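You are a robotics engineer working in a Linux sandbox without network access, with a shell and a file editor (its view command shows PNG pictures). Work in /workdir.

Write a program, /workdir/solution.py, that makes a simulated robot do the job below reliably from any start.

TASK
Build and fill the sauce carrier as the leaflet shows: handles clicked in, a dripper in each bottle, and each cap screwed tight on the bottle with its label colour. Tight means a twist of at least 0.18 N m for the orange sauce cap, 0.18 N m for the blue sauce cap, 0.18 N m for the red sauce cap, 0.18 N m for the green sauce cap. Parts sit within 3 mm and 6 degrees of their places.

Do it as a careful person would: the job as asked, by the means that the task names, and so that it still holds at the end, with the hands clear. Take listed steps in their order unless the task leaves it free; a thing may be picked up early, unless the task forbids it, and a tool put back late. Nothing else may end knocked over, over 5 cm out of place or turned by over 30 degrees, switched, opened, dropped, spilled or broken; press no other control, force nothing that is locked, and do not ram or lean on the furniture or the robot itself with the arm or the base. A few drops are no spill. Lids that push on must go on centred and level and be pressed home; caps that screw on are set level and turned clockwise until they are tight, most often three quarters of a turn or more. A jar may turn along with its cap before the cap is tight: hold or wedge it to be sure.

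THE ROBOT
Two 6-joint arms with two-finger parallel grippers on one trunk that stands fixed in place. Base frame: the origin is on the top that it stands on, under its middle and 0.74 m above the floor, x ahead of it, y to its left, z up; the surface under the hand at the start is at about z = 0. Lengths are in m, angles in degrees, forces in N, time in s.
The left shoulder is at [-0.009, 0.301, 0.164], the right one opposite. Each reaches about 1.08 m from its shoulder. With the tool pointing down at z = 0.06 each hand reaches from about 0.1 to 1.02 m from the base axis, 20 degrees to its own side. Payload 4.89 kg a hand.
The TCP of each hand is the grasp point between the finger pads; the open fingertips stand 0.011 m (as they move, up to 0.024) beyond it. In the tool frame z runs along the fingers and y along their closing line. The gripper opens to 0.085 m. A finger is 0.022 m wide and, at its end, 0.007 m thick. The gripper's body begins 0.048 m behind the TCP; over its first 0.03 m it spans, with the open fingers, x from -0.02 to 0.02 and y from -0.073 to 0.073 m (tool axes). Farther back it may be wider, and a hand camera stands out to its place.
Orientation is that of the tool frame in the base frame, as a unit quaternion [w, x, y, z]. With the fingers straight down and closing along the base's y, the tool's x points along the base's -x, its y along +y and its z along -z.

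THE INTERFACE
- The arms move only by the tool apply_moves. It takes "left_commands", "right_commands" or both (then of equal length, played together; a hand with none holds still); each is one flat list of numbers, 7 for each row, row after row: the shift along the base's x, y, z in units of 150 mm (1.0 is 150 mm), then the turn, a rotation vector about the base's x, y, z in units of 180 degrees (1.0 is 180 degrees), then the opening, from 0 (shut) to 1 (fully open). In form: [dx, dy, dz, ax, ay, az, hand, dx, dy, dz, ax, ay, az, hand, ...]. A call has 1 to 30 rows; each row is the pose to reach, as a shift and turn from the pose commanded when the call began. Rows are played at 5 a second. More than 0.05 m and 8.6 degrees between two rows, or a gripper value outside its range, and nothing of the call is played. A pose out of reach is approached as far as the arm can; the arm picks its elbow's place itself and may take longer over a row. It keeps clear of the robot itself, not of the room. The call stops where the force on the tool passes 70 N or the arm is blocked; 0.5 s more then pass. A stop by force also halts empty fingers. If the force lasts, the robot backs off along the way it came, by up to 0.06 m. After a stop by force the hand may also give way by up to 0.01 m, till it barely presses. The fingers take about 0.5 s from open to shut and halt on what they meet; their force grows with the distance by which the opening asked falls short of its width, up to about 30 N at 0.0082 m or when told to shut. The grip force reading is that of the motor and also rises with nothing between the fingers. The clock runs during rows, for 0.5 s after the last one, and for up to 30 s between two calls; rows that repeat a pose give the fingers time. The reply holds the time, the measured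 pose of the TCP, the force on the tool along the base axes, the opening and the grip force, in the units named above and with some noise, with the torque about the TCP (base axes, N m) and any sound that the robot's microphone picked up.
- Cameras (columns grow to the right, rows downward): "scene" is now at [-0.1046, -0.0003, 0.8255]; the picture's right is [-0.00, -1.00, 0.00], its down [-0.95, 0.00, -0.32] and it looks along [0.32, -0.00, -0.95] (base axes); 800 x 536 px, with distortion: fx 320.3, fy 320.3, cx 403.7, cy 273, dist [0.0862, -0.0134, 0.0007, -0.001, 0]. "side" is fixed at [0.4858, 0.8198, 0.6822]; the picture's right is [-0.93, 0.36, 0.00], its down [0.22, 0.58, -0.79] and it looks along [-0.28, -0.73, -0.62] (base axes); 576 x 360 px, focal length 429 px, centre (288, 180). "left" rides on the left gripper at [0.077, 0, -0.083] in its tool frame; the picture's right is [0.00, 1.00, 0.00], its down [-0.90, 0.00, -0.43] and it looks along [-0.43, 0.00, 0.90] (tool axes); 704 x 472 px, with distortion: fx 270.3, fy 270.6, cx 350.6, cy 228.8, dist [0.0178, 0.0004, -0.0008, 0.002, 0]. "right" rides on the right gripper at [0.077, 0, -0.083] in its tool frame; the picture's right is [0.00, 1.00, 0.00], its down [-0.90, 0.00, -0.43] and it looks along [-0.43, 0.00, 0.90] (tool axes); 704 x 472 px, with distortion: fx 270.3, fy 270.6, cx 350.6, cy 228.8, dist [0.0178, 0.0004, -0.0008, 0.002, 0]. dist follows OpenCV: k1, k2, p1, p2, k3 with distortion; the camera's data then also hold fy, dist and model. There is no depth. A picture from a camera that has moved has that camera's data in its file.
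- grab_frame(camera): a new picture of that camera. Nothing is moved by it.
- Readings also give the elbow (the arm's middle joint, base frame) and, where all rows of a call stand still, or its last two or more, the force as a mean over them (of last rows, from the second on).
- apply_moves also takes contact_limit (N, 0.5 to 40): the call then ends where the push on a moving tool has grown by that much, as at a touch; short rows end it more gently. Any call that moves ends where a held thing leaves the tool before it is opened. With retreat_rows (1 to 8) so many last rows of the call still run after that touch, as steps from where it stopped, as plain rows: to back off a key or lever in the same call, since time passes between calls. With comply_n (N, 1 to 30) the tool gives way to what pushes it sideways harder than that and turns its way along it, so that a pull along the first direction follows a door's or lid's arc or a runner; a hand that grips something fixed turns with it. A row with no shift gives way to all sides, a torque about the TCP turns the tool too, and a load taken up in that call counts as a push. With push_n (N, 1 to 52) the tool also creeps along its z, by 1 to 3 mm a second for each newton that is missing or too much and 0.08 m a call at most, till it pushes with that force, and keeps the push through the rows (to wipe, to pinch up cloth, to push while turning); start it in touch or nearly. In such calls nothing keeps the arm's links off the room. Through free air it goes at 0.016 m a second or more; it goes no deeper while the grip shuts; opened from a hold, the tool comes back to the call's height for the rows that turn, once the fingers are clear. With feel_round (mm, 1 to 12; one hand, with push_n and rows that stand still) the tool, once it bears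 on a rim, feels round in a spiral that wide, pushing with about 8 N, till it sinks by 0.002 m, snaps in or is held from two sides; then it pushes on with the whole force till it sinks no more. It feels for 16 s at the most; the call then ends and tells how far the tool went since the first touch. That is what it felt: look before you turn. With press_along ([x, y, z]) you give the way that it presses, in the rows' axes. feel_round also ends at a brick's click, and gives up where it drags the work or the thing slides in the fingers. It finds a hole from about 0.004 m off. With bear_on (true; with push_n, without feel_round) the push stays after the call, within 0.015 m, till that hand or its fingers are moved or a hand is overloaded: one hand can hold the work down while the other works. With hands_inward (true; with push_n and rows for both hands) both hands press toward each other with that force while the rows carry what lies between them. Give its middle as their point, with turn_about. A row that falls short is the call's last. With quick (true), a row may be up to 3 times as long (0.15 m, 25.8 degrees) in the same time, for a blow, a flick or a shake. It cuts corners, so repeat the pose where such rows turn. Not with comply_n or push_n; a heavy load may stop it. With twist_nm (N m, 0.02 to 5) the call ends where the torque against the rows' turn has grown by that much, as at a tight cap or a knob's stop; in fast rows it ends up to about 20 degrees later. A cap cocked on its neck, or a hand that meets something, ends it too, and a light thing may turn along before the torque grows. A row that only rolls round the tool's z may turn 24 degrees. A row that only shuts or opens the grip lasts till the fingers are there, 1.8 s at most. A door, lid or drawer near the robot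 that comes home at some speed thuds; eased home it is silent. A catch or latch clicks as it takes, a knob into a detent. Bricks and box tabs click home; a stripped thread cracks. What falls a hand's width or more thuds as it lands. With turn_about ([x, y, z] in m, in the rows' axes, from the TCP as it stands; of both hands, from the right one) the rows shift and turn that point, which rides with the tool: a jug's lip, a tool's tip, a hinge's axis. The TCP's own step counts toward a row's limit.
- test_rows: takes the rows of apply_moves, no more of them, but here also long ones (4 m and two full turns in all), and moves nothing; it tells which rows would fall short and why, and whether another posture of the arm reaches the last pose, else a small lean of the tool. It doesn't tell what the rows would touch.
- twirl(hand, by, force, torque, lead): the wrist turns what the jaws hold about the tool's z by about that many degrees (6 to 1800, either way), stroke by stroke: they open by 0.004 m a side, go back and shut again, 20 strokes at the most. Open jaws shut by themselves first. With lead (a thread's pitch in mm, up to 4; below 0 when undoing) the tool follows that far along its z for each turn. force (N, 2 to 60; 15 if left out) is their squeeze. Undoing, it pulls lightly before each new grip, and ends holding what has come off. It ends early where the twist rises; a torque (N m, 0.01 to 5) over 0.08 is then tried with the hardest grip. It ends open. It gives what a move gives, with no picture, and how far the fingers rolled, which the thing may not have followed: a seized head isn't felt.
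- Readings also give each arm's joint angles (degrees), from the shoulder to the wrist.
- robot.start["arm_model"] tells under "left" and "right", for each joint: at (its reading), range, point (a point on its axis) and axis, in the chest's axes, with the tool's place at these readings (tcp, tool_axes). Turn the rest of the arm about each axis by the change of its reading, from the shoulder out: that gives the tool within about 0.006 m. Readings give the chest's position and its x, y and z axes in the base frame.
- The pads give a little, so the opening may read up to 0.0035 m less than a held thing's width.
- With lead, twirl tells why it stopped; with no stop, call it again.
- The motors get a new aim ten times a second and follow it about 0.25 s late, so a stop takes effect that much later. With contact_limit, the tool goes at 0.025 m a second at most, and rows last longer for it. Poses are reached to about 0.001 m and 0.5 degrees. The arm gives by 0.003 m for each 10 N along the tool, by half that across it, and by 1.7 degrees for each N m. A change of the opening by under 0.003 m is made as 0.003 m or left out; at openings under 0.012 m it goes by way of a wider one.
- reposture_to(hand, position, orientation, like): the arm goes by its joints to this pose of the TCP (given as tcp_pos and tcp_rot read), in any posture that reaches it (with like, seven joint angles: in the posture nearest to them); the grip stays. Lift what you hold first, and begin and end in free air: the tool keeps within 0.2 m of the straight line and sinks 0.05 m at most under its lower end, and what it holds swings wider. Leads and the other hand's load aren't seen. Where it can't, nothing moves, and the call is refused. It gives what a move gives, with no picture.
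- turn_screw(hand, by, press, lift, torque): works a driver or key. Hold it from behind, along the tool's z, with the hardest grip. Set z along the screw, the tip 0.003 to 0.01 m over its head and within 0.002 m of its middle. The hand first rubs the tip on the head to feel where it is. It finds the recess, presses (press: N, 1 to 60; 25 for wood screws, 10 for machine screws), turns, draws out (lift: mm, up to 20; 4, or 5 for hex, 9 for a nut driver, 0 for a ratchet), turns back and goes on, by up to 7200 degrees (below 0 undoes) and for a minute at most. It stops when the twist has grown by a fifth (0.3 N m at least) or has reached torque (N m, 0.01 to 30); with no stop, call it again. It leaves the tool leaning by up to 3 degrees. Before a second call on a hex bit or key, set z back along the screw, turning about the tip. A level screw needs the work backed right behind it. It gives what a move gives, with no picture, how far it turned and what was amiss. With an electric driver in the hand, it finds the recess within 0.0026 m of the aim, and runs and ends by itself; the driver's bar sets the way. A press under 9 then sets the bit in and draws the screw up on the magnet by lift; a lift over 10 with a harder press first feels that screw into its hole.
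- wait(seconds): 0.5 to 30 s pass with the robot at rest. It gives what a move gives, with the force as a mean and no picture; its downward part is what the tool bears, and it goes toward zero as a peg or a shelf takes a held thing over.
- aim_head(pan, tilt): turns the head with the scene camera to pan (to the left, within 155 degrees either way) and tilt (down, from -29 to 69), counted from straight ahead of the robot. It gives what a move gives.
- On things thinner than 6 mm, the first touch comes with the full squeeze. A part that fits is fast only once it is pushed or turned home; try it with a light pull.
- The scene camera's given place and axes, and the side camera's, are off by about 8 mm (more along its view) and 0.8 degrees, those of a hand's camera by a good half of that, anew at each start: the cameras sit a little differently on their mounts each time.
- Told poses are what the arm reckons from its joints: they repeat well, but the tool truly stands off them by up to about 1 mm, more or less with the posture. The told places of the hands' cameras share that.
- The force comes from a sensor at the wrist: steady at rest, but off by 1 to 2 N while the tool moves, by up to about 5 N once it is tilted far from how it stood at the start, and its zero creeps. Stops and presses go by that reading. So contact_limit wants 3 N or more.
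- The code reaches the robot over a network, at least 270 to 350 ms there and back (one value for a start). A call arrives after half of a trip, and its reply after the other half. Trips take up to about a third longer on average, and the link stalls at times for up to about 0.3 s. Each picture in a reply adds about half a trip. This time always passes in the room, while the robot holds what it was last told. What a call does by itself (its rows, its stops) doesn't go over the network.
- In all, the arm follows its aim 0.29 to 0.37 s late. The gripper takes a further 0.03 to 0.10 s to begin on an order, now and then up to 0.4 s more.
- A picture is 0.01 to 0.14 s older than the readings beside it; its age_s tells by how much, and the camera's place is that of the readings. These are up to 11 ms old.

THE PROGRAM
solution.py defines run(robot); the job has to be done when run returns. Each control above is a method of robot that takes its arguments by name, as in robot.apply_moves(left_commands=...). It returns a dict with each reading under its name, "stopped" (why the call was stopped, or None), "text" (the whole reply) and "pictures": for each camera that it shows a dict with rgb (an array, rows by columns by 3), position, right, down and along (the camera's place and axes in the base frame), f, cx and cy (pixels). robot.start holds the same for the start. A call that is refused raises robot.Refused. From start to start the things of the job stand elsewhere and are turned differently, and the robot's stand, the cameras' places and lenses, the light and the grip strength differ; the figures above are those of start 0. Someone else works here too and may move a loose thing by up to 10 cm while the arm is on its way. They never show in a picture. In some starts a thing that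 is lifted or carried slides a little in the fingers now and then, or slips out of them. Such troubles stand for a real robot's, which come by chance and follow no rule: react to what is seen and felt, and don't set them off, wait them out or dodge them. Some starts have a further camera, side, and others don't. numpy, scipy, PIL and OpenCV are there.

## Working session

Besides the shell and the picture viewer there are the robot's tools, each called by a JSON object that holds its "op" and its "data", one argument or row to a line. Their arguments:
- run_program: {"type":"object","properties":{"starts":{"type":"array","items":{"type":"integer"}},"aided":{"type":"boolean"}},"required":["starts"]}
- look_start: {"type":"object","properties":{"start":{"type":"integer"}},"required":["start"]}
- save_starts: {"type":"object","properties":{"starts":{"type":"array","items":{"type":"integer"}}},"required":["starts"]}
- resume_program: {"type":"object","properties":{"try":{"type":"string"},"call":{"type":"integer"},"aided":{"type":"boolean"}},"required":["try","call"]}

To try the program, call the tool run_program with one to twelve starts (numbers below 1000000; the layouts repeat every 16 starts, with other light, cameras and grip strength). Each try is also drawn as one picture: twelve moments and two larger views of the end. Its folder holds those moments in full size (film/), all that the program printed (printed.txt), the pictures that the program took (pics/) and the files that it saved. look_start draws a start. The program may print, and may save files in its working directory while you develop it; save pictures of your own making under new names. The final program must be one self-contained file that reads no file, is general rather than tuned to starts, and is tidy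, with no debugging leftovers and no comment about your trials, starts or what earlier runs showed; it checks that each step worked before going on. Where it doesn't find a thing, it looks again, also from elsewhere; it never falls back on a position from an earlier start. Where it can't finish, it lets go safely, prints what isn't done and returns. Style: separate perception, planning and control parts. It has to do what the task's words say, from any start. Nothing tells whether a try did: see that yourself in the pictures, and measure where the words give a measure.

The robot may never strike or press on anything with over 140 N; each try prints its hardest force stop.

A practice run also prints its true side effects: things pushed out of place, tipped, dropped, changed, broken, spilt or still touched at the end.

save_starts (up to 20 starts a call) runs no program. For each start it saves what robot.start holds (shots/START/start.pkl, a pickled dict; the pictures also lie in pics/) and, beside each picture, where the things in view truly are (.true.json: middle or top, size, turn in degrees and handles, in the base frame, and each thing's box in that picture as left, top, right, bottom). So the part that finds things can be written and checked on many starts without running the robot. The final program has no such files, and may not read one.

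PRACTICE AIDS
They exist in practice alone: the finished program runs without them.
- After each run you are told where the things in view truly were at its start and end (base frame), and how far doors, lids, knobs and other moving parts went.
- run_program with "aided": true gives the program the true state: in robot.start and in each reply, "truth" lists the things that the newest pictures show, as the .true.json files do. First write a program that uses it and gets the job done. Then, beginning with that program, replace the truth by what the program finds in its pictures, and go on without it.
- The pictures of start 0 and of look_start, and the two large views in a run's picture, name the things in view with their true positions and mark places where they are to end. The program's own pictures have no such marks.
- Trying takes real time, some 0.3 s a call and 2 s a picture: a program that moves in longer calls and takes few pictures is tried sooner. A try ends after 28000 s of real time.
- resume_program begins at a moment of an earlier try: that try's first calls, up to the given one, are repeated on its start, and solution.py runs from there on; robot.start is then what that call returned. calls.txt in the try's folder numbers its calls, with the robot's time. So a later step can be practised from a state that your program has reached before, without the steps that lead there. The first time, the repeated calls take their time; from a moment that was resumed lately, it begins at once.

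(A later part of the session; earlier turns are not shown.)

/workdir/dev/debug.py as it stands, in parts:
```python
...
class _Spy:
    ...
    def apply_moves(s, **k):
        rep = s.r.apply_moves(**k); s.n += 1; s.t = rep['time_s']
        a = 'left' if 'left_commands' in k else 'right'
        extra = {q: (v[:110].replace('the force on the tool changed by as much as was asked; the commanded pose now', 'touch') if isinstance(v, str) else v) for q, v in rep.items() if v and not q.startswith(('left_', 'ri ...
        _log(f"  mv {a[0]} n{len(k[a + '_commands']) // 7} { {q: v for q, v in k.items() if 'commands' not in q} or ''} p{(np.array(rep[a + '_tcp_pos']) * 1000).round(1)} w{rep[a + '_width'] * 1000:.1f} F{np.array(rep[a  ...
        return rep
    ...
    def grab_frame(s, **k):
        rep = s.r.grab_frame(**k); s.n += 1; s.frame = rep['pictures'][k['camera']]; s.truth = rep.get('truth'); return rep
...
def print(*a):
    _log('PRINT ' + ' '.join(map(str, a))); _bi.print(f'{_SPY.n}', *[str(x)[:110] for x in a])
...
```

```bash
cd /workdir; cat dev/util.py dev/debug.py dev/x_topple.py dev/probe.py dev/sub.py; ls runs | tail -20; ls runs/041* 
```

```text
import pickle, numpy as np, sys, time, glob
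sys.path.insert(0,'/workdir/dev')
from lib import *
from rect import rect, sheet
np.set_printoptions(precision=2,suppress=True,linewidth=200)
U=np.r_[[MM]*3,[DEG]*3]
def dataset(s,tags=('survey',),run='014'):
    truth,log=pickle.load(open(f'/workdir/runs/{run}_start{s}/views.pkl','rb'))
    M={side:measure_mount([Picture(l[2]) for l in [l for l in log if l[1]==side][1:3]]) for side in ('left','right')}
    V=[View(Picture(l[2]),l[3][l[1]][0]@M[l[1]],[(hand_shape(.085),l[3][l[1]][0])]) for l in log if l[0] in tags]
    return truth,V
def rv(v,o,u,w,ur,vr,s,grid=10,gamma=1): return rect({'rgb':v.picture.rgb},o,u,w,ur,vr,s,grid,gamma,v.project)
def dimfit(obs, groups, spread=1.2):
    """obs: (view, shape, pose); groups: name -> f(points mm)-> displacement per mm"""
    A=[];ms=[]
    for v,sh,P in obs:
        m=EdgeMatch(v,sh,P,1.6)
        J=np.stack([np.sum((v.project(apply(P,m.points+f(m.points*1000)*1e-4))-m.pixels)*m.normals,1)*10 for f in groups.values()],1)
        A.append(J); ms.append(m)
    x=np.zeros(len(groups))
    for it in range(12):
        N=np.eye(len(x))*.5; g=-x*.5
        for J,m in zip(A,ms):
            m.spread=spread*(1.6 if it<5 else 1); gap,sup=m.pull(J@x); w=m.weights*sup/(sup+.3)
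            N+=J.T@(J*w[:,None]); g+=J.T@(gap*w)
        x+=np.linalg.solve(N,g)
    sd=np.sqrt(np.diag(np.linalg.inv(N)))
    print('  '.join(f'{k}:{a:+.2f}({s:.2f})' for k,a,s in zip(groups,x,sd)))
def coord(ax,val,cond=lambda p:True):
    def f(p):
        d=np.zeros_like(p); v=np.abs(p[:,ax]) if ax<2 else p[:,ax]
        d[:,ax]=(np.abs(v-val)<1e-3)*cond(p)*(np.sign(p[:,ax]) if ax<2 else 1); return d
    return f
def overlay(v,items,sc=2,crop=None,gamma=.7):
    im=cv2.resize((255*(v.picture.rgb.clip(0,255)/255)**gamma).astype(np.uint8),None,fx=sc,fy=sc,interpolation=cv2.INTER_CUBIC)
    for sh,P in items:
        m=EdgeMatch(v,sh,P,1); gap,sup=m.pull()
        for (x,y),s in zip((m.pixels+.5)*sc-.5,sup):
            c=(0,255,0) if s>.25 else (255,0,255)
            if sc>=2: cv2.circle(im,(int(round(x*16)),int(round(y*16))),12,c,-1,cv2.LINE_AA,4)
            else: im[int(round(y)),int(round(x))]=c
    if crop: im=im[int(crop[1]*sc):int(crop[3]*sc),int(crop[0]*sc):int(crop[2]*sc)]
    return im
import json
from PIL import Image
MOUNTS=pickle.load(open('/workdir/dev/mounts.pkl','rb'))
def pic3(run,name,width=None):
    f=glob.glob(f'/workdir/runs/{run}_start3/pics/{name}_*.json')[0]; c=json.load(open(f)); c['rgb']=np.array(Image.open(f[:-4]+'png').convert('RGB'))
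    side='left' if 'left' in f else 'right'
    T=shift(-np.array({'left':[1.23,-.43,-.25],'right':[.36,-.19,-.08]}[side])*MM)@told_camera_pose(c)@inverse(NOMINAL_MOUNT)
    v=View(Picture(c),T@MOUNTS[3,side],[(hand_shape(width),T)] if width is not None else []); v.tool=T; return v
def true_things(truth,caps=True):
    out=[]
    for t in truth:
        n=t['name']; k=[K for w,K in(('base',BASE),('slat',SLAT),('divider',DIVIDER),('handle',HANDLE),('bottle',BOTTLE),('dripper',DRIPPER),(' cap',CAP)) if w in n]
        if not k: continue
        k=k[0]; c=[c for w,c in(('comeback','orange'),('ranch','blue'),('pepper','red'),('green','green'),('orange','orange'),('blue','blue'),('red ','red')) if w in n]
        P=standing(t['centre'],t['yaw']*DEG)@shift(-k.shape.middle)
        th=Thing(k,P,sauce=c[0] if c else ''); th.tilt=t.get('tilt',0); out.append(th)
    b=[t for t in out if t.kind is BOTTLE and t.sauce=='green']
    if caps and b:
        for dx,c in((-.07,'green'),(0,'orange'),(.07,'red')):
            th=Thing(CAP,shift([dx,.075,0])@b[0].pose,sauce=c); th.tilt=0; out.append(th)
    return out

def told_camera_pose(picture):
    pose = shift(picture["position"])
    pose[:3, :3] = Rotation.from_matrix(np.c_[picture["right"], picture["down"], picture["along"]]).as_matrix()
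    return pose

def looks(run):
    out=[]; f=open(f'/workdir/runs/{run}/looks.pkl','rb')
    while True:
        try: out.append(pickle.load(f))
        except EOFError: break
    files=sorted(glob.glob(f'/workdir/runs/{run}/pics/*.json'))
    metas=[(x,json.load(open(x))) for x in files]
    for l in out:
        c=[x for x,m in metas if l['side'] in x.split('/')[-1] and np.allclose(m['position'],l['frame']['position'],atol=1e-6) and np.allclose(m['along'],l['frame']['along'],atol=1e-6)]
        l['file']=c[0][:-4]+'png' if c else None
    return out
KN={k.name:k for k in KINDS+(LEAFLET,)}
def things_of(l):
    T=[Thing(**{**{('tints' if k=='tint' else k):((v,) if k=='tint' else v) for k,v in t.items()},'kind':KN[t['kind']]}) for t in l['things']]
    for t in T: t.carrier=None if t.carrier is None else T[t.carrier]
    return T
def view_of(l):
    fr=dict(l['frame']); fr['rgb']=np.array(Image.open(l['file']).convert('RGB')); h=l['hands'][l['side']]
    screens=[(shape_of(CAMERA_POLE),np.eye(4))]
    for side,a in l['hands'].items():
        L=Linkage(a['shoulder']); c=L.capsules(L.postures(a['pose'][None]))[0]
        screens+=[(shape_of(c[:3] if side==l['side'] else c),np.eye(4)),(hand_shape(a['width']),a['pose'])]
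    return View(Picture(fr,h.get('gains',(1,1,1))),h['pose']@h['mount'],tuple(screens))
def save(name,*ims,cols=None):
    h=max(i.shape[0] for i in ims); w=max(i.shape[1] for i in ims); cols=cols or len(ims); rows=(len(ims)+cols-1)//cols
    W=np.zeros((h*rows,w*cols,3),np.uint8)
    for k,i in enumerate(ims): W[k//cols*h:k//cols*h+i.shape[0],k%cols*w:k%cols*w+i.shape[1]]=i
    Image.fromarray(W).save(f'/workdir/pics/{name}.png')
_LC={}
def look(run,n):
    if run not in _LC: _LC[run]=looks(run)
    return next(l for l in _LC[run] if l['n']==n)
def planner_of(l):
    sc=Scene(); sc.things=things_of(l); L={a:Linkage(h['shoulder']) for a,h in l['hands'].items()}
    post={a:L[a].postures(h['pose'][None])[0] for a,h in l['hands'].items()}
    P=Planner(sc,L,lambda a:post[a]); P.post=post; return sc,P


# ---- development only: logging wrapper ----
import pickle as _pk, time as _tm, traceback as _tb, builtins as _bi, copy as _cp
np.set_printoptions(precision=2, suppress=True, linewidth=220)
_U = np.r_[[MM] * 3, [DEG] * 3]
class _Spy:
    def __init__(s, robot):
        s.r, s.start, s.Refused, s.n, s.t, s.frame = robot, robot.start, robot.Refused, 0, 0, None
        s.truth = robot.start.get('truth'); s.npic = 0
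    def apply_moves(s, **k):
        rep = s.r.apply_moves(**k); s.n += 1; s.t = rep['time_s']
        a = 'left' if 'left_commands' in k else 'right'
        extra = {q: (v[:110].replace('the force on the tool changed by as much as was asked; the commanded pose now', 'touch') if isinstance(v, str) else v) for q, v in rep.items() if v and not q.startswith(('left_', 'right_', 'chest', 'head', 'text', 'time', 'pict', 'truth')) and 'joints allow' not in q}
        _log(f"  mv {a[0]} n{len(k[a + '_commands']) // 7} { {q: v for q, v in k.items() if 'commands' not in q} or ''} p{(np.array(rep[a + '_tcp_pos']) * 1000).round(1)} w{rep[a + '_width'] * 1000:.1f} F{np.array(rep[a + '_force'])} T{np.array(rep[a + '_ft_torque'])} {extra or ''}")
        return rep
    def wait(s, **k):
        rep = s.r.wait(**k); s.n += 1; s.t = rep['time_s']; return rep
    def reposture_to(s, **k):
        s.n += 1
        try: rep = s.r.reposture_to(**k)
        except s.Refused as e: _log(f'reposture refused {k} {e}'); raise
        s.t = rep['time_s']; _log(f"reposture {k} {rep['text'][:900]}"); return rep
    def test_rows(s, **k):
        s.n += 1; return s.r.test_rows(**k)
    def grab_frame(s, **k):
        rep = s.r.grab_frame(**k); s.n += 1; s.frame = rep['pictures'][k['camera']]; s.truth = rep.get('truth'); return rep
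def _log(text):
    _LOG.write(f"{_SPY.n} {_SPY.t:.0f} {text}\n"); _LOG.flush()
def print(*a):
    _log('PRINT ' + ' '.join(map(str, a))); _bi.print(f'{_SPY.n}', *[str(x)[:110] for x in a])
def _true_gap(t):
    word = {'base': 'base', 'slat': 'slat', 'cap': ' cap'}.get(t.kind.name, t.kind.name)
    c = [x for x in _SPY.truth or [] if word in x['name']]
    if not c: return ''
    x = min(c, key=lambda x: length(np.array(x['centre']) - t.middle))
    return f" true-est{((np.array(x['centre']) - t.middle) * 1000).round(1)} yaw{x['yaw']} tilt{x.get('tilt', 0)}"
def _show(x):
    if isinstance(x, Thing): return f"<{x.sauce} {x.kind.name} {(x.pose[:3, 3] * 1000).round(1)} y{yaw_of(x.pose) / DEG:.1f} up{x.pose[2, 2]:.2f} {x.state}{'?' * int(x.doubted)}>"
    if isinstance(x, Hand): return x.side
    if isinstance(x, Seat): return f'{x}{x.place}'
    if isinstance(x, Kind): return x.name
    if isinstance(x, Transfer): return f"T({x.side} w{x.pinch.width} lean{np.arccos(np.clip(-x.grip[2, 2], -1, 1)) / DEG:.0f} c{x.cost:.2f})"
    if isinstance(x, np.ndarray) and x.shape == (4, 4): return str((x[:3, 3] * 1000).round(1))
    if isinstance(x, (list, tuple)): return '[' + ','.join(_show(y) for y in x[:4]) + ']'
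    if isinstance(x, float): return f'{x:.4f}'
    return str(x).replace('\n', '')[:60]
def _trace(cls, *names):
    for name in names:
        def make(f, name):
            def g(self, *a, **k):
                _log(f"{name} {' '.join(map(_show, a))}"); t0 = _tm.process_time(); r = f(self, *a, **k)
                if cls not in (Job, Bench) or name == 'lower_load': _log(f"  {name} -> {_show(r)} cpu{_tm.process_time() - t0:.1f}")
                return r
            return g
        f = cls.__dict__[name]
        setattr(cls, name, make((lambda f: lambda self, *a, **k: f.__func__(*a, **k))(f) if isinstance(f, staticmethod) else f, name))
def _state(job):
    job = _JOB[0]
    T = job.scene.things
    return dict(things=[{**t.__dict__, 'kind': t.kind.name, 'carrier': T.index(t.carrier) if t.carrier in T else None} for t in T],
                parts_in={SEATS.index(s): T.index(p) for s, p in job.parts_in.items() if p in T}, finished=[SEATS.index(s) for s in job.finished],
                hands={a: dict(pose=h.pose, width=h.width, mount=h.mount, gains=h.gains, opening=h.opening, load=T.index(h.load) if h.load else None, load_pose=h.load_pose, load_width=h.load_width, shoulder=h.linkage.shoulder) for a, h in job.hands.items()})
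_JOB = []
_init = Job.__init__
def _ini(self, robot): _JOB.append(self); _init(self, robot)
Job.__init__ = _ini
_view_from = Bench.view_from
def _view(self, hand):
    v = _view_from(self, hand)
    with open('looks.pkl', 'ab') as f: _pk.dump(dict(n=_SPY.n, side=hand.side, frame={k: x for k, x in _SPY.frame.items() if k != 'rgb'}, truth=_SPY.truth, **_state(self)), f)
    return v
Bench.view_from = _view
_update = Scene.update
def _upd(self, view, *a, **k):
    old = {t: (t.doubted, t.pose) for t in self.things}; t0 = _tm.process_time(); _update(self, view, *a, **k)
    _log(f"  update cpu{_tm.process_time() - t0:.1f} " + ' '.join(['+' + _show(t) + f's{t.support:.2f}' + _true_gap(t) for t in self.things if t not in old] + ['-' + _show(t) for t in old if t not in self.things] + ['~' + _show(t) + _true_gap(t) for t in self.things if t in old and old[t][0] != t.doubted]))
Scene.update = _upd
_check = Scene.measure
def _chk(self, view, thing):
    p = thing.pose; t0 = _tm.process_time(); r = _check(self, view, thing)
    _log(f"  closeup {r} {_show(thing)} moved{(difference(thing.pose, p) / _U)[[0, 1, 5]]} sup{EdgeMatch(view.past(self.besides(thing)), thing.kind.shape, thing.pose, 1.2).support:.2f}{_true_gap(thing)} cpu{_tm.process_time() - t0:.1f}")
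    return r
Scene.measure = _chk
_pih = pose_in_hand
def pose_in_hand(view, kind, tool, expected):
    r = _pih(view, kind, tool, expected)
    _log(f"  inhand {kind.name} {difference(r, expected) / _U} sup{EdgeMatch(view, kind.shape, tool @ r, 1.2).mean_support:.2f}{_true_gap(Thing(kind, tool @ r))}")
    return r
_trace(Bench, 'find', 'go_to_see', 'stand_before', 'pick_up', 'lower_load', 'set_down', 'recover', 'stand_clear')
_trace(Job, 'insert', 'screw_on', 'click_in', 'feel_height', 'centre')
_trace(Planner, 'base_shift'); _trace(Hand, 'wiggle_in')
_trace(Room, 'route')
_RESUME = None
def _restore(spy):
    st = _RESUME; spy.n = st['n']
    spy.start = {**spy.wait(seconds=0.5), 'arm_model': {a: {'point': [h['shoulder']]} for a, h in st['hands'].items()}, 'chest position': [0, 0, 0]}
    job = Job(spy); KN = {k.name: k for k in KINDS + (LEAFLET,)}
    T = job.scene.things = [Thing(**{**{('tints' if k == 'tint' else k): ((v,) if k == 'tint' else v) for k, v in t.items()}, 'kind': KN[t['kind']]}) for t in st['things']]
    for t in T: t.carrier = None if t.carrier is None else T[t.carrier]
    job.parts_in = {SEATS[s]: T[p] for s, p in st['parts_in'].items()}; job.finished = {SEATS[s] for s in st['finished']}
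    for a, h in st['hands'].items():
        H = job.hands[a]; H.mount, H.opening, H.load_pose, H.load_width = h['mount'], h['opening'], h['load_pose'], h['load_width']
        H.load_as_grasped = H.load_pose; H.gains = h.get('gains', np.ones(3)); H.load = None if h['load'] is None else T[h['load']]
    job.bench.get_ready = lambda: None
    if job.parts_in: job.approved_base = copy.copy(job.base)
    return job
def _resume(spy): _restore(spy).run()
def run(robot):
    global _LOG, _SPY
    _LOG = open('log.txt', 'w'); _SPY = _Spy(robot); t0 = _tm.time()
    try:
        if _RESUME: _resume(_SPY)
        else: Job(_SPY).run()
    except Exception:
        _log(_tb.format_exc()); _bi.print(_tb.format_exc()[-500:])
    _bi.print(f'calls {_SPY.n} sim {_SPY.t:.0f} cpu {_tm.process_time():.0f}')

# ---- development only: topple one bottle at its first lift ----
_pick = Bench.pick_up; _rng = np.random.default_rng(); _TOP = [int(_rng.integers(3))]
def _pick2(self, part, transfer):
    if part.kind is BOTTLE and is_upright(part.pose):
        _TOP[0] -= 1
        if _TOP[0] == -1:
            hand, pose_in_tool = self.hands[transfer.side], self.grasp(part, transfer)
            p0 = hand.pose; hand.glide(raised(p0, 0.035))
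            a = _rng.uniform(0, 2 * np.pi); c = shift(part.pose[:3, 3] + 0.095 * Z)
            print('INJECT topple', part.sauce, 'toward', round(a / DEG - 90))
            hand.glide(c @ turn(25 * DEG * np.array([np.cos(a), np.sin(a), 0])) @ inverse(c) @ hand.pose)
            hand.set_opening(0.05); hand.set_opening(0.05); hand.glide(raised(p0, LIFT))
            self.origin = part.pose, part.carrier
            hand.hold(part, pose_in_tool); hand.set_opening(0)
    return _pick(self, part, transfer)
Bench.pick_up = _pick2
import pickle
def run(robot):
    out = {}
    r = robot.wait(seconds=0.5)
    out['readings'] = {k: v for k, v in r.items() if k != 'pictures'}
    for cam in ('left', 'right', 'scene', 'side'):
        try: rep = robot.grab_frame(camera=cam)
        except Exception as e: continue
        out[cam] = (rep['pictures'][cam], rep.get('truth'))
    pickle.dump(out, open('probe.pkl', 'wb'))
    print(r['left_tcp_pos'], r['left_tcp_rot'], r['left_width'], r['right_tcp_pos'])
    for t in out['left'][1] or []:
        if 'slat' in t['name'] or 'base' in t['name']: print({k: v for k, v in t.items() if k != 'box'})
def sub(path, old, new, count=1):
    path=path if '/' in path else __import__('glob').glob(f'/workdir/src/{path}_*.py')[0]
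    s=open(path).read(); assert old in s, (path, old[:70]); open(path,'w').write(s.replace(old,new,count))
def between(path, a, b, new):
    """replace from marker a up to (not including) marker b; b=None -> end"""
    path=path if '/' in path else __import__('glob').glob(f'/workdir/src/{path}_*.py')[0]
    s=open(path).read(); i=s.index(a); j=len(s) if b is None else s.index(b,i+1); open(path,'w').write(s[:i]+new+s[j:])
035_start232
035_start233
035_start236
035_start238
035_start239
035_start244
036_start128
036_start129
036_start130
036_start131
036_start132
036_start133
036_start134
036_start135
036_start137
036_start138
036_start140
036_start143
040_start133
041_start131
calls.txt
film
film.png
pics
printed.txt
probe.pkl
solution.py
```

```bash
cd /workdir; cat src/f_arm.py
```

```text
# ======================================================================================
# Planning: the arms and the room that they need
# ======================================================================================

TOOL_DOWN = turn(Y * np.pi)
CRUISE = 0.42
BERTH = 0.02
TRAVEL_WEIGHTS = np.array([0.6, 1, 1, 0.33, 0.33, 0.2])

# A capsule is a row of seven numbers: two end points and a radius.
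CAMERA_POLE = np.array([[0, 0, 0, 0, 0, 0.075, 0.058], [-0.1, 0, 0.11, 0.055, 0, 0.11, 0.033],
                        [-0.01, 0, 0.12, -0.17, 0, 0.85, 0.03]])
HAND_CAPSULES = np.array([[-0.03, 0, -0.1, 0.08, 0, -0.1, 0.036], [0, -0.05, -0.055, 0, 0.05, -0.055, 0.04],
                          [0, -0.04, -0.01, 0, 0.04, -0.01, 0.03]])


class Linkage:
    """One arm, elbow up and wrist outward.

    A posture is the arm's heading, the reach and height of the wrist from the shoulder, and the
    tool's pitch, roll and spin from straight down. The methods take and give stacks of them.
    """

    UPPER_ARM, FOREARM, OFFSET, WRIST, TOOL = 0.425, 0.392, 0.134, 0.1, 0.242
    LOW = np.array([-168 * DEG, 0.06, -0.1, -100 * DEG, -72 * DEG, -172 * DEG])
    HIGH = np.array([168 * DEG, 0.92, 0.47, 100 * DEG, 72 * DEG, 172 * DEG])
    JOINTS_LOW, JOINTS_HIGH = np.array([(-90, 20, -60), (90, 160, 265)]) * DEG  # shoulder, elbow, wrist
    HOUSING, UPPER, ELBOW, LOWER = range(1, 5)
    HOUSING_SWEEP = 0.225

    def __init__(self, shoulder):
        self.shoulder = np.asarray(shoulder, float)
        self.outward = np.sign(shoulder[1])

    def _angles(self, postures):
        """The upper arm's angle from upright, and the elbow's bend."""
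        reach, height, pitch = postures.T[1:4]
        out, up = reach - self.WRIST * np.cos(pitch), height + self.WRIST * np.sin(pitch)
        excess = out ** 2 + up ** 2 - self.UPPER_ARM ** 2 - self.FOREARM ** 2
        bend = np.arccos(np.clip(excess / (2 * self.UPPER_ARM * self.FOREARM), -1, 1))
        lead = np.arctan2(self.FOREARM * np.sin(bend), self.UPPER_ARM + self.FOREARM * np.cos(bend))
        return np.arctan2(out, up) - lead, bend

    def _wrists(self, postures):
        heading, reach, height = postures.T[:3, :, None]
        ahead = np.cos(heading) * X + np.sin(heading) * Y
        aside = self.outward * np.cross(ahead, Z)
        return self.shoulder + reach * ahead + self.OFFSET * aside + height * Z, ahead, aside

    def poses(self, postures):
        turned = Rotation.from_rotvec(postures[:, :1] * Z) * Rotation.from_euler("YXZ", postures[:, 3:])
        return shift(self._wrists(postures)[0]) @ turn(turned.as_rotvec()) @ TOOL_DOWN @ shift(self.TOOL * Z)

    def postures(self, poses):
        """The nearest posture for each tool pose; `overreach` tells whether it is a real one."""
        x, y, z = (poses[:, :3, 3] - self.TOOL * poses[:, :3, 2] - self.shoulder).T
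        reach = np.sqrt(np.maximum(x * x + y * y - self.OFFSET ** 2, 0))
        heading = wrapped(np.arctan2(y, x) + self.outward * np.arctan2(self.OFFSET, reach))
        local = turn(-heading[:, None] * Z) @ poses @ TOOL_DOWN
        return np.c_[heading, reach, z, np.arctan2(local[:, 0, 2], local[:, 2, 2]),
                     np.arcsin(np.clip(-local[:, 1, 2], -1, 1)), np.arctan2(local[:, 1, 0], local[:, 1, 1])]

    def joint_angles(self, posture):
        """What the joints read, in degrees, in a posture with the tool upright."""
        upper, bend = self._angles(posture)
        heading, spin = self.outward * posture[[0, 5]]
        return np.array([-heading, upper, 0, bend, upper + bend, np.pi / 2, spin]) / DEG

    def overreach(self, postures):
        """By what angle each posture goes beyond the arm's range; below zero within it."""
        upper, bend = self._angles(postures)
        joints = np.c_[upper, bend, upper + bend - postures[:, 3]]
        return np.c_[np.maximum(self.LOW - postures, postures - self.HIGH) * [1, 5, 5, 1, 1, 1],
                     np.maximum(self.JOINTS_LOW - joints, joints - self.JOINTS_HIGH)].max(axis=1)

    def capsules(self, postures):
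        """Column, shoulder housing, upper arm, elbow, forearm and three wrist links, by posture."""
        wrist, ahead, aside = self._wrists(postures)
        upper, pitch = self._angles(postures)[0][:, None], postures[:, 3:4]
        shoulder, tool = self.shoulder + 0 * wrist, self.poses(postures)[:, :3, 2]
        elbow = shoulder + self.UPPER_ARM * (np.sin(upper) * ahead + np.cos(upper) * Z)
        knuckle = wrist - self.WRIST * (np.cos(pitch) * ahead - np.sin(pitch) * Z)
        links = [(shoulder - 0.16 * Z, shoulder + 0.02 * Z, 0.063),
                 (shoulder + 0.038 * aside, shoulder + 0.158 * aside, 0.06),
                 (shoulder + 0.138 * aside, elbow + 0.138 * aside, 0.05),
                 (elbow + 0.027 * aside, elbow + 0.147 * aside, 0.055),
                 (elbow + 0.007 * aside, knuckle - 0.127 * aside, 0.04),
                 (knuckle - 0.147 * aside, knuckle, 0.041), (knuckle, wrist, 0.043),
                 (wrist - 0.02 * tool, wrist + 0.14 * tool, 0.041)]
        return np.stack([np.c_[start, end, np.full(len(end), radius)] for start, end, radius in links], axis=1)


def beads(capsules, count):
    """Spheres (x, y, z, radius) along capsules; the capsules' axis of the array becomes theirs."""
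    first, last = capsules[..., [0, 1, 2, 6]], capsules[..., 3:]
    return np.concatenate(list(np.linspace(first, last, count)), axis=-2)


def capsule_gaps(spheres, capsules):
    """By posture, the least gap between any of its spheres and any of its capsules."""
    axes = capsules[..., None, :, 3:6] - capsules[..., None, :, :3]
    offsets = spheres[..., None, :3] - capsules[..., None, :, :3]
    along = np.clip(np.sum(offsets * axes, axis=-1) / np.sum(axes * axes, axis=-1), 0, 1)
    gaps = length(offsets - along[..., None] * axes) - spheres[..., 3:] - capsules[..., None, :, 6]
    return gaps.min(axis=(1, 2))


def shape_of(capsules):
    shape = Shape()
    for capsule in capsules:
        axis, radius = capsule[3:6] - capsule[:3], capsule[6] / MM
        frame = shift(capsule[:3]) @ turn(Rotation.align_vectors([axis], [Z])[0].as_rotvec())
        shape.lathe([(-0.7 * radius, radius), (length(axis) / MM + 0.7 * radius, radius)], frame)
    return shape


@lru_cache(maxsize=None)
def hand_spheres(width):
    """Spheres that fill the fingers, the palm and the camera's housings, in the tool frame."""
    spheres = []
    for box in hand_shape(width).solids + CAMERA_HOUSINGS.solids:
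        size = box.high - box.low
        counts = np.ceil(size / np.clip(1.4 * size.min(), 0.008, 0.021)).astype(int)
        middles = box.low + (grid(*map(np.arange, counts)) + 0.5) * size / counts
        spheres.append(np.c_[middles, np.full(len(middles), 0.35 * length(size / counts))])
    return np.vstack(spheres)


@dataclass
class Room:
    """What one arm has to keep clear of: things, capsules, and the planes round its work.

    Only the `strip` of the table (from y, to y) is known; elsewhere the hand stays high.
    """
    linkage: Linkage
    things: list
    capsules: np.ndarray
    wall: float
    strip: tuple = (0, 0)
    ceiling = 0.68
    unknown_height = 0.27
    robot_berth = 0.031
    housing_bulge = 0.026

    def gaps_to_things(self, spheres):
        gaps = np.full(spheres.shape[:-1], 2 * BERTH)
        for thing in self.things:
            shape = thing.kind.shape
            extent = length(shape.bounds.high - shape.middle)
            near = length(spheres[..., :3] - thing.middle) - spheres[..., 3] < extent + gaps
            local = apply(inverse(thing.pose), spheres[near, :3])
            nearer = shape.bounds.distance(local) - spheres[near, 3] < gaps[near]
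            near[near] = nearer
            if nearer.any():
                gaps[near] = np.minimum(gaps[near], shape.distance(local[nearer]) - spheres[near, 3])
        return gaps.min(axis=-1)

    def clearance(self, postures, width, load=np.zeros((0, 3)), leeway=0.0):
        """By posture, the least gap round the arm, the hand and the points of its load; -1 if out of range."""
        result = np.full(len(postures), -1.0)
        allowed = self.linkage.overreach(postures) <= leeway
        if not allowed.any():
            return result
        own, poses = self.linkage.capsules(postures[allowed]), self.linkage.poses(postures[allowed])
        held = np.r_[hand_spheres(round(width, 3)), np.c_[load, np.zeros(len(load))]]
        hand = np.dstack([apply(poses, held[:, :3]), np.tile(held[:, 3], (len(poses), 1))])
        front = np.hstack([hand, beads(own[:, Linkage.LOWER + 1:], 5)])
        moving = np.hstack([front, beads(own[:, Linkage.UPPER:Linkage.LOWER + 1], 9)])
        bulky = beads(own[:, Linkage.ELBOW:-1], 9) + [0, 0, 0, self.housing_bulge]
        x, y, z, radius = np.moveaxis(front, -1, 0)
        floor = np.where((self.strip[0] < y) & (y < self.strip[1]), 0, self.unknown_height)
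        planes = np.min([z - floor, self.wall - x, self.ceiling - z] - radius, axis=(0, 2))
        robot = np.min([capsule_gaps(moving, self.capsules), capsule_gaps(front, own[:, :Linkage.ELBOW]),
                        capsule_gaps(hand, own[:, [Linkage.LOWER]]) + 0.01], axis=0)
        things = self.gaps_to_things(np.hstack([moving, bulky]))
        result[allowed] = np.min([planes, things, 3 * (robot - self.robot_berth)], axis=0)
        return result

    def free_headings(self, posture, berth):
        """The range that the arm can swing through while its shoulder housing gives things this berth."""
        ends = []
        for limit in Linkage.LOW[0], Linkage.HIGH[0]:
            sweep = np.linspace(posture, np.r_[limit, posture[1:]], 240)
            gaps = self.gaps_to_things(beads(self.linkage.capsules(sweep)[:, [Linkage.HOUSING]], 4))
            ends.append(sweep[np.cumprod(gaps >= min(gaps[0], berth)).sum() - 1, 0])
        return ends

    def _waypoints(self, ends, count=200):
        """Postures to pass through: above both ends of a way, and scattered round them."""
        above = [np.r_[end[:2], height, end[3:5] * level, end[5]] for end in ends for level in (1, 0)
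                 for height in np.arange(CRUISE, min(end[2] + 0.01, CRUISE - 0.01), -0.035)]
        low, high = ends.min(axis=0) - 0.7, ends.max(axis=0) + 0.7
        low[1:5], high[1:5] = (0.22, 0.24, 0, 0), (0.65, CRUISE + 0.01, 0, 0)
        return np.r_[np.unique(np.round(above, 3), axis=0), np.random.default_rng(0).uniform(low, high, (count, 6))]

    def route(self, start, goal, headings, width, load):
        """The postures to go through from start to goal within a range of headings, or None if no way is free.

        The way keeps a full berth, but for its ends, which may be in tight places. A load is carried low.
        """
        ends = np.array([start, goal])
        overreach = self.linkage.overreach(ends)
        leeway = max(overreach.max() + DEG, 0)
        end_gaps = self.clearance(ends, width, load, leeway)
        low, high = headings + np.array([-3, 3]) * DEG
        if not low < goal[0] < high or overreach[1] > 3 * DEG:
            return None
        extra = self._waypoints(ends)
        extra[:, 0] = np.clip(extra[:, 0], low, high)
        nodes = np.r_[ends, extra[self.clearance(extra, width, load) > min(BERTH, end_gaps.max())]]

        @lru_cache(maxsize=None)
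        def is_free(a, b):
            way = np.linspace(nodes[a], nodes[b], int(lengths[a, b] / 0.014))
            from_ends = cdist(way * TRAVEL_WEIGHTS, ends * TRAVEL_WEIGHTS)
            needed = np.minimum((end_gaps - 1.5 * MM + np.maximum(from_ends - 0.06, 0) / 6).min(axis=1), BERTH)
            needed = np.where(from_ends.min(axis=1) > 0.08, np.maximum(needed, 0), needed)
            return all(np.all(self.clearance(way[first::4], width, load, leeway) >= needed[first::4])
                       for first in (2, 0, 1, 3))

        lengths = cdist(nodes * TRAVEL_WEIGHTS, nodes * TRAVEL_WEIGHTS) + 0.1
        costs = lengths * np.exp(2 * bool(len(load)) * np.add.outer(nodes[:, 2], nodes[:, 2]))
        for _ in range(500):
            totals, previous = dijkstra(costs, indices=1, return_predecessors=True)
            if np.isinf(totals[0]):
                break
            path = [0]
            while path[-1] != 1:
                path.append(previous[path[-1]])
            blocked = next((leg for leg in zip(path, path[1:]) if not is_free(*sorted(leg))), None)
            if blocked is None:
                return nodes[path[1:]]
            costs[blocked] = costs[blocked[::-1]] = 0
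        return None
```

```bash
cd /workdir; ls runs/041_start131/pics runs/041_start131/film; cat runs/041_start131/printed.txt | cut -c1-600; tail -30 runs/036_start131/printed.txt | cut -c1-200; ls runs/036_start131
```

```text
runs/041_start131/film:
00_0s.png
01_15s.png
02_32s.png
03_47s.png
04_59s.png
05_73s.png
06_94s.png
07_114s.png
08_131s.png
09_146s.png
10_171s.png
11_176s.png

runs/041_start131/pics:
094_left.json
094_left.png
096_left.json
096_left.png
097_right.json
097_right.png
098_scene.json
098_scene.png
099_side.json
099_side.png
[0.372, 0.4514, 0.119] [-0.001, 1.0, 0.0, -0.002] 0.0 [-0.1849, -0.716, 0.3423]
{'name': 'sauce carrier base', 'centre': [0.332, 0.142, 0.036], 'size': [0.274, 0.096, 0.072], 'yaw': -84.0, 'tilt': 0, 'foot_top_z': [0.0, 0.072]}
{'name': 'notched side slat', 'centre': [0.302, 0.138, 0.04], 'size': [0.236, 0.006, 0.055], 'yaw': -84.0, 'tilt': 0, 'foot_top_z': [0.012, 0.067]}
{'name': 'notched side slat', 'centre': [0.372, 0.45, 0.019], 'size': [0.236, 0.006, 0.055], 'yaw': -90.0, 'tilt': 90, 'foot_top_z': [0.016, 0.022]}
Setback: the slat slipped out of the fingers.
Setback: no hand can bring the slat.
Setback: no hand can bring the slat.
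Setback: no hand can bring the slat.
Setback: no hand can bring the slat.
Setback: the left arm does not see the slat where it was.
Setback: the left arm fell short of its aim.
Setback: no hand can bring the slat.
Setback: the left arm fell short of its aim.
Not done: slat, divider, divider, divider, orange bottle, blue bottle, red bottle, green bottle, orange dripper, blue dripper, red dripper, green dripper, orange cap, blue cap, red cap, green cap, han
calls.txt
film.png
printed.txt
solution.py
```

View /workdir/runs/041_start131/pics/096_left.png

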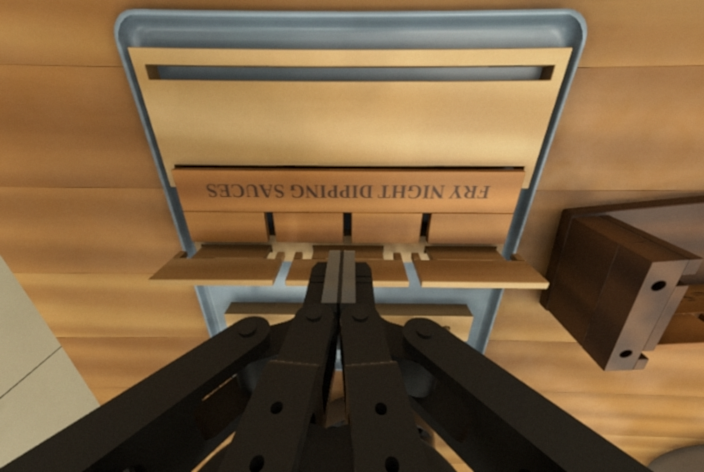

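```bash
cd /workdir; sed -n 55,130p runs/036_start131/calls.txt | cut -c1-260
```

```text
55 131.2 s apply_moves
56 133.2 s apply_moves
57 136.5 s apply_moves
58 137.9 s apply_moves
59 138.4 s grab_frame
60 140.5 s apply_moves
61 142.4 s apply_moves
62 143.6 s apply_moves
63 144.9 s apply_moves
64 146.2 s apply_moves
65 153.3 s apply_moves
66 158.5 s apply_moves
67 162.3 s apply_moves
68 164.0 s apply_moves
69 166.1 s apply_moves
70 166.5 s grab_frame
71 171.2 s apply_moves
72 171.7 s grab_frame
73 173.9 s apply_moves
74 176.8 s apply_moves
75 178.0 s apply_moves
76 180.9 s apply_moves
77 185.1 s apply_moves
78 187.2 s apply_moves
79 187.7 s grab_frame
80 195.6 s apply_moves
81 196.1 s grab_frame
82 201.4 s apply_moves
83 201.8 s grab_frame
84 204.1 s apply_moves
85 206.9 s apply_moves
86 209.8 s apply_moves
87 214.1 s apply_moves
88 216.2 s apply_moves
89 216.6 s grab_frame
90 224.7 s apply_moves
91 225.1 s grab_frame
92 230.3 s apply_moves
93 230.8 s grab_frame
94 233.1 s apply_moves
95 236.1 s apply_moves
96 237.4 s apply_moves
97 238.7 s apply_moves
98 239.9 s apply_moves
99 242.8 s apply_moves
100 247.1 s apply_moves
101 249.1 s apply_moves
102 249.6 s grab_frame
103 257.4 s apply_moves
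104 257.9 s grab_frame
105 263.5 s apply_moves
106 264.0 s grab_frame
107 266.2 s apply_moves
108 269.3 s apply_moves
109 272.2 s apply_moves
110 276.4 s apply_moves
111 278.4 s apply_moves
112 278.9 s grab_frame
113 287.0 s apply_moves
114 287.4 s grab_frame
115 296.4 s apply_moves
116 296.9 s grab_frame
117 306.8 s apply_moves
118 307.2 s grab_frame
119 316.1 s apply_moves
120 320.3 s apply_moves
121 320.8 s grab_frame
122 330.0 s apply_moves
123 330.5 s grab_frame
124 342.2 s apply_moves
125 342.7 s grab_frame
126 351.8 s apply_moves
127 352.3 s grab_frame
128 364.3 s apply_moves
129 364.8 s grab_frame
130 375.5 s apply_moves
```

```bash
cd /workdir; cat > solution.py <<'E'
import numpy as np
def run(robot):
    def mv(steps, op=0, **k):
        rows=np.c_[np.array(steps)/0.15, np.zeros((len(steps),3)), np.full(len(steps),op)]
        r=robot.apply_moves(left_commands=rows.ravel().tolist(), **k)
        print(k, np.round(np.array(r['left_tcp_pos'])*1000,1), r['left_force'], r['stopped'] and r['stopped'][:40], r.get('heard'))
        return r
    def see():
        r=robot.grab_frame(camera='left')
        for t in r['truth']:
            if 'slat' in t['name'] and t['tilt']>5 or 'divider' in t['name']: print('   ',t['name'],t['centre'],t['yaw'],t['tilt'],t['foot_top_z'])
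    see()
    mv(np.linspace(0,[0,0,-0.06],8)[1:])
    for f,d in ((8,[0.02,0,0]),(3,[0.02,0,0]),(15,[0,0.02,0])):
        mv(np.linspace(0,[0,0,-0.03],16)[1:],contact_limit=5)
        mv(np.linspace(0,d,9)[1:],push_n=f,press_along=[0,0,-1])
        mv(np.linspace(0,[0,0,0.015],4)[1:])
        see()
E
```

```text
(no output)
```

{"op": "resume_program", "data": {
  "try": "036_start131",
  "call": 72,
  "aided": true
}}

```text
start 131: the program ran to its end; ended at 198 s after 14 calls; force stops 0; side effects: none; picture: runs/042_start131/film.png
truly, at the start (base frame, m): sauce carrier base middle [0.332, 0.142, 0.036], turned -84.0 degrees; notched side slat middle [0.455, 0.45, 0.032], turned -90.0 degrees; notched side slat middle [0.397, 0.45, 0.032], turned -90.0 degrees; divider middle [0.335, 0.538, 0.032], turned -90.0 degrees; divider middle [0.335, 0.45, 0.032], turned -90.0 degrees; divider middle [0.335, 0.362, 0.032], turned -90.0 degrees; comeback sauce bottle middle [0.3, -0.21, 0.075], turned -90.0 degrees; white dripper middle [0.44, -0.06, 0.015], turned -90.0 degrees; ranch sauce bottle middle [0.44, -0.21, 0.075], turned -90.0 degrees; white dripper middle [0.37, -0.06, 0.015], turned -90.0 degrees; hot pepper sauce bottle middle [0.091, -0.132, 0.071], turned 27.0 degrees; white dripper middle [0.3, -0.06, 0.015], turned -90.0 degrees; green tomato sauce bottle middle [0.37, -0.21, 0.075], turned -90.0 degrees; white dripper middle [0.23, -0.06, 0.015], turned -90.0 degrees; wire carrier handle middle [0.255, 0.51, 0.041], turned 0.0 degrees; wire carrier handle middle [0.255, 0.39, 0.041], turned 0.0 degrees
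truly, at the end (base frame, m): sauce carrier base middle [0.332, 0.142, 0.036], turned -84.0 degrees; notched side slat middle [0.302, 0.138, 0.04], turned -84.0 degrees; notched side slat middle [0.392, 0.451, 0.019], turned -90.0 degrees; divider middle [0.335, 0.538, 0.032], turned -90.0 degrees; divider middle [0.335, 0.45, 0.032], turned -90.0 degrees; divider middle [0.335, 0.362, 0.032], turned -90.0 degrees; comeback sauce bottle middle [0.3, -0.21, 0.075], turned -90.0 degrees; white dripper middle [0.44, -0.06, 0.015], turned -90.0 degrees; ranch sauce bottle middle [0.44, -0.21, 0.075], turned -90.0 degrees; white dripper middle [0.37, -0.06, 0.015], turned -90.0 degrees; hot pepper sauce bottle middle [0.091, -0.132, 0.071], turned 27.0 degrees; white dripper middle [0.3, -0.06, 0.015], turned -90.0 degrees; green tomato sauce bottle middle [0.37, -0.21, 0.075], turned -90.0 degrees; white dripper middle [0.23, -0.06, 0.015], turned -90.0 degrees; wire carrier handle middle [0.255, 0.511, 0.041], turned 0.0 degrees; wire carrier handle middle [0.255, 0.391, 0.041], turned 0.0 degrees
    notched side slat [0.372, 0.45, 0.019] -90.0 90 [0.016, 0.022]
    divider [0.335, 0.538, 0.032] -90.0 0 [0.004, 0.06]
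    divider [0.335, 0.45, 0.032] -90.0 0 [0.004, 0.06]
    divider [0.335, 0.362, 0.032] -90.0 0 [0.004, 0.06]
{} [372.  451.5  58.4] [0.2, 0.1, 0.7] None None
{'contact_limit': 5} [371.9 451.6  46.3] [-0.2, 0.5, 0.5] stopped in row 9 (left hand): the force  None
{'push_n': 8, 'press_along': [0, 0, -1]} [390.9 451.1  46.3] [-5.5, -1.2, 9.4] None None
{} [391.9 451.4  58.9] [0.1, -0.1, 0.2] None None
    notched side slat [0.388, 0.45, 0.019] -90.0 90 [0.016, 0.022]
    divider [0.335, 0.538, 0.032] -90.0 0 [0.004, 0.06]
    divider [0.335, 0.45, 0.032] -90.0 0 [0.004, 0.06]
    divider [0.335, 0.362, 0.032] -90.0 0 [0.004, 0.06]
{'contact_limit': 5} [392.2 451.3  46.5] [0.8, 0.3, 1.1] stopped in row 9 (left hand): the force  None
{'push_n': 3, 'press_along': [0, 0, -1]} [411.7 451.2  46.4] [-1.4, -0.4, 4.1] None None
{} [411.8 451.3  61.1] [0.4, 0.1, -0.7] None None
    notched side slat [0.391, 0.451, 0.019] -90.0 90 [0.016, 0.022]
    divider [0.335, 0.538, 0.032] -90.0 0 [0.004, 0.06]
    divider [0.335, 0.45, 0.032] -90.0 0 [0.004, 0.06]
    divider [0.335, 0.362, 0.032] -90.0 0 [0.004, 0.06]
{'contact_limit': 5} [412.1 451.   46.3] [0.5, 0.3, 1.4] stopped in row 9 (left hand): the force  None
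{'push_n': 15, 'press_along': [0, 0, -1]} [412.4 468.9  46.4] [-2.2, -9.0, 14.7] None None
{} [411.6 471.3  57. ] [0.6, 0.3, 0.0] None None
    notched side slat [0.392, 0.451, 0.019] -90.0 90 [0.016, 0.022]
    divider [0.335, 0.538, 0.032] -90.0 0 [0.004, 0.06]
    divider [0.335, 0.45, 0.032] -90.0 0 [0.004, 0.06]
    divider [0.335, 0.362, 0.032] -90.0 0 [0.004, 0.06]
```

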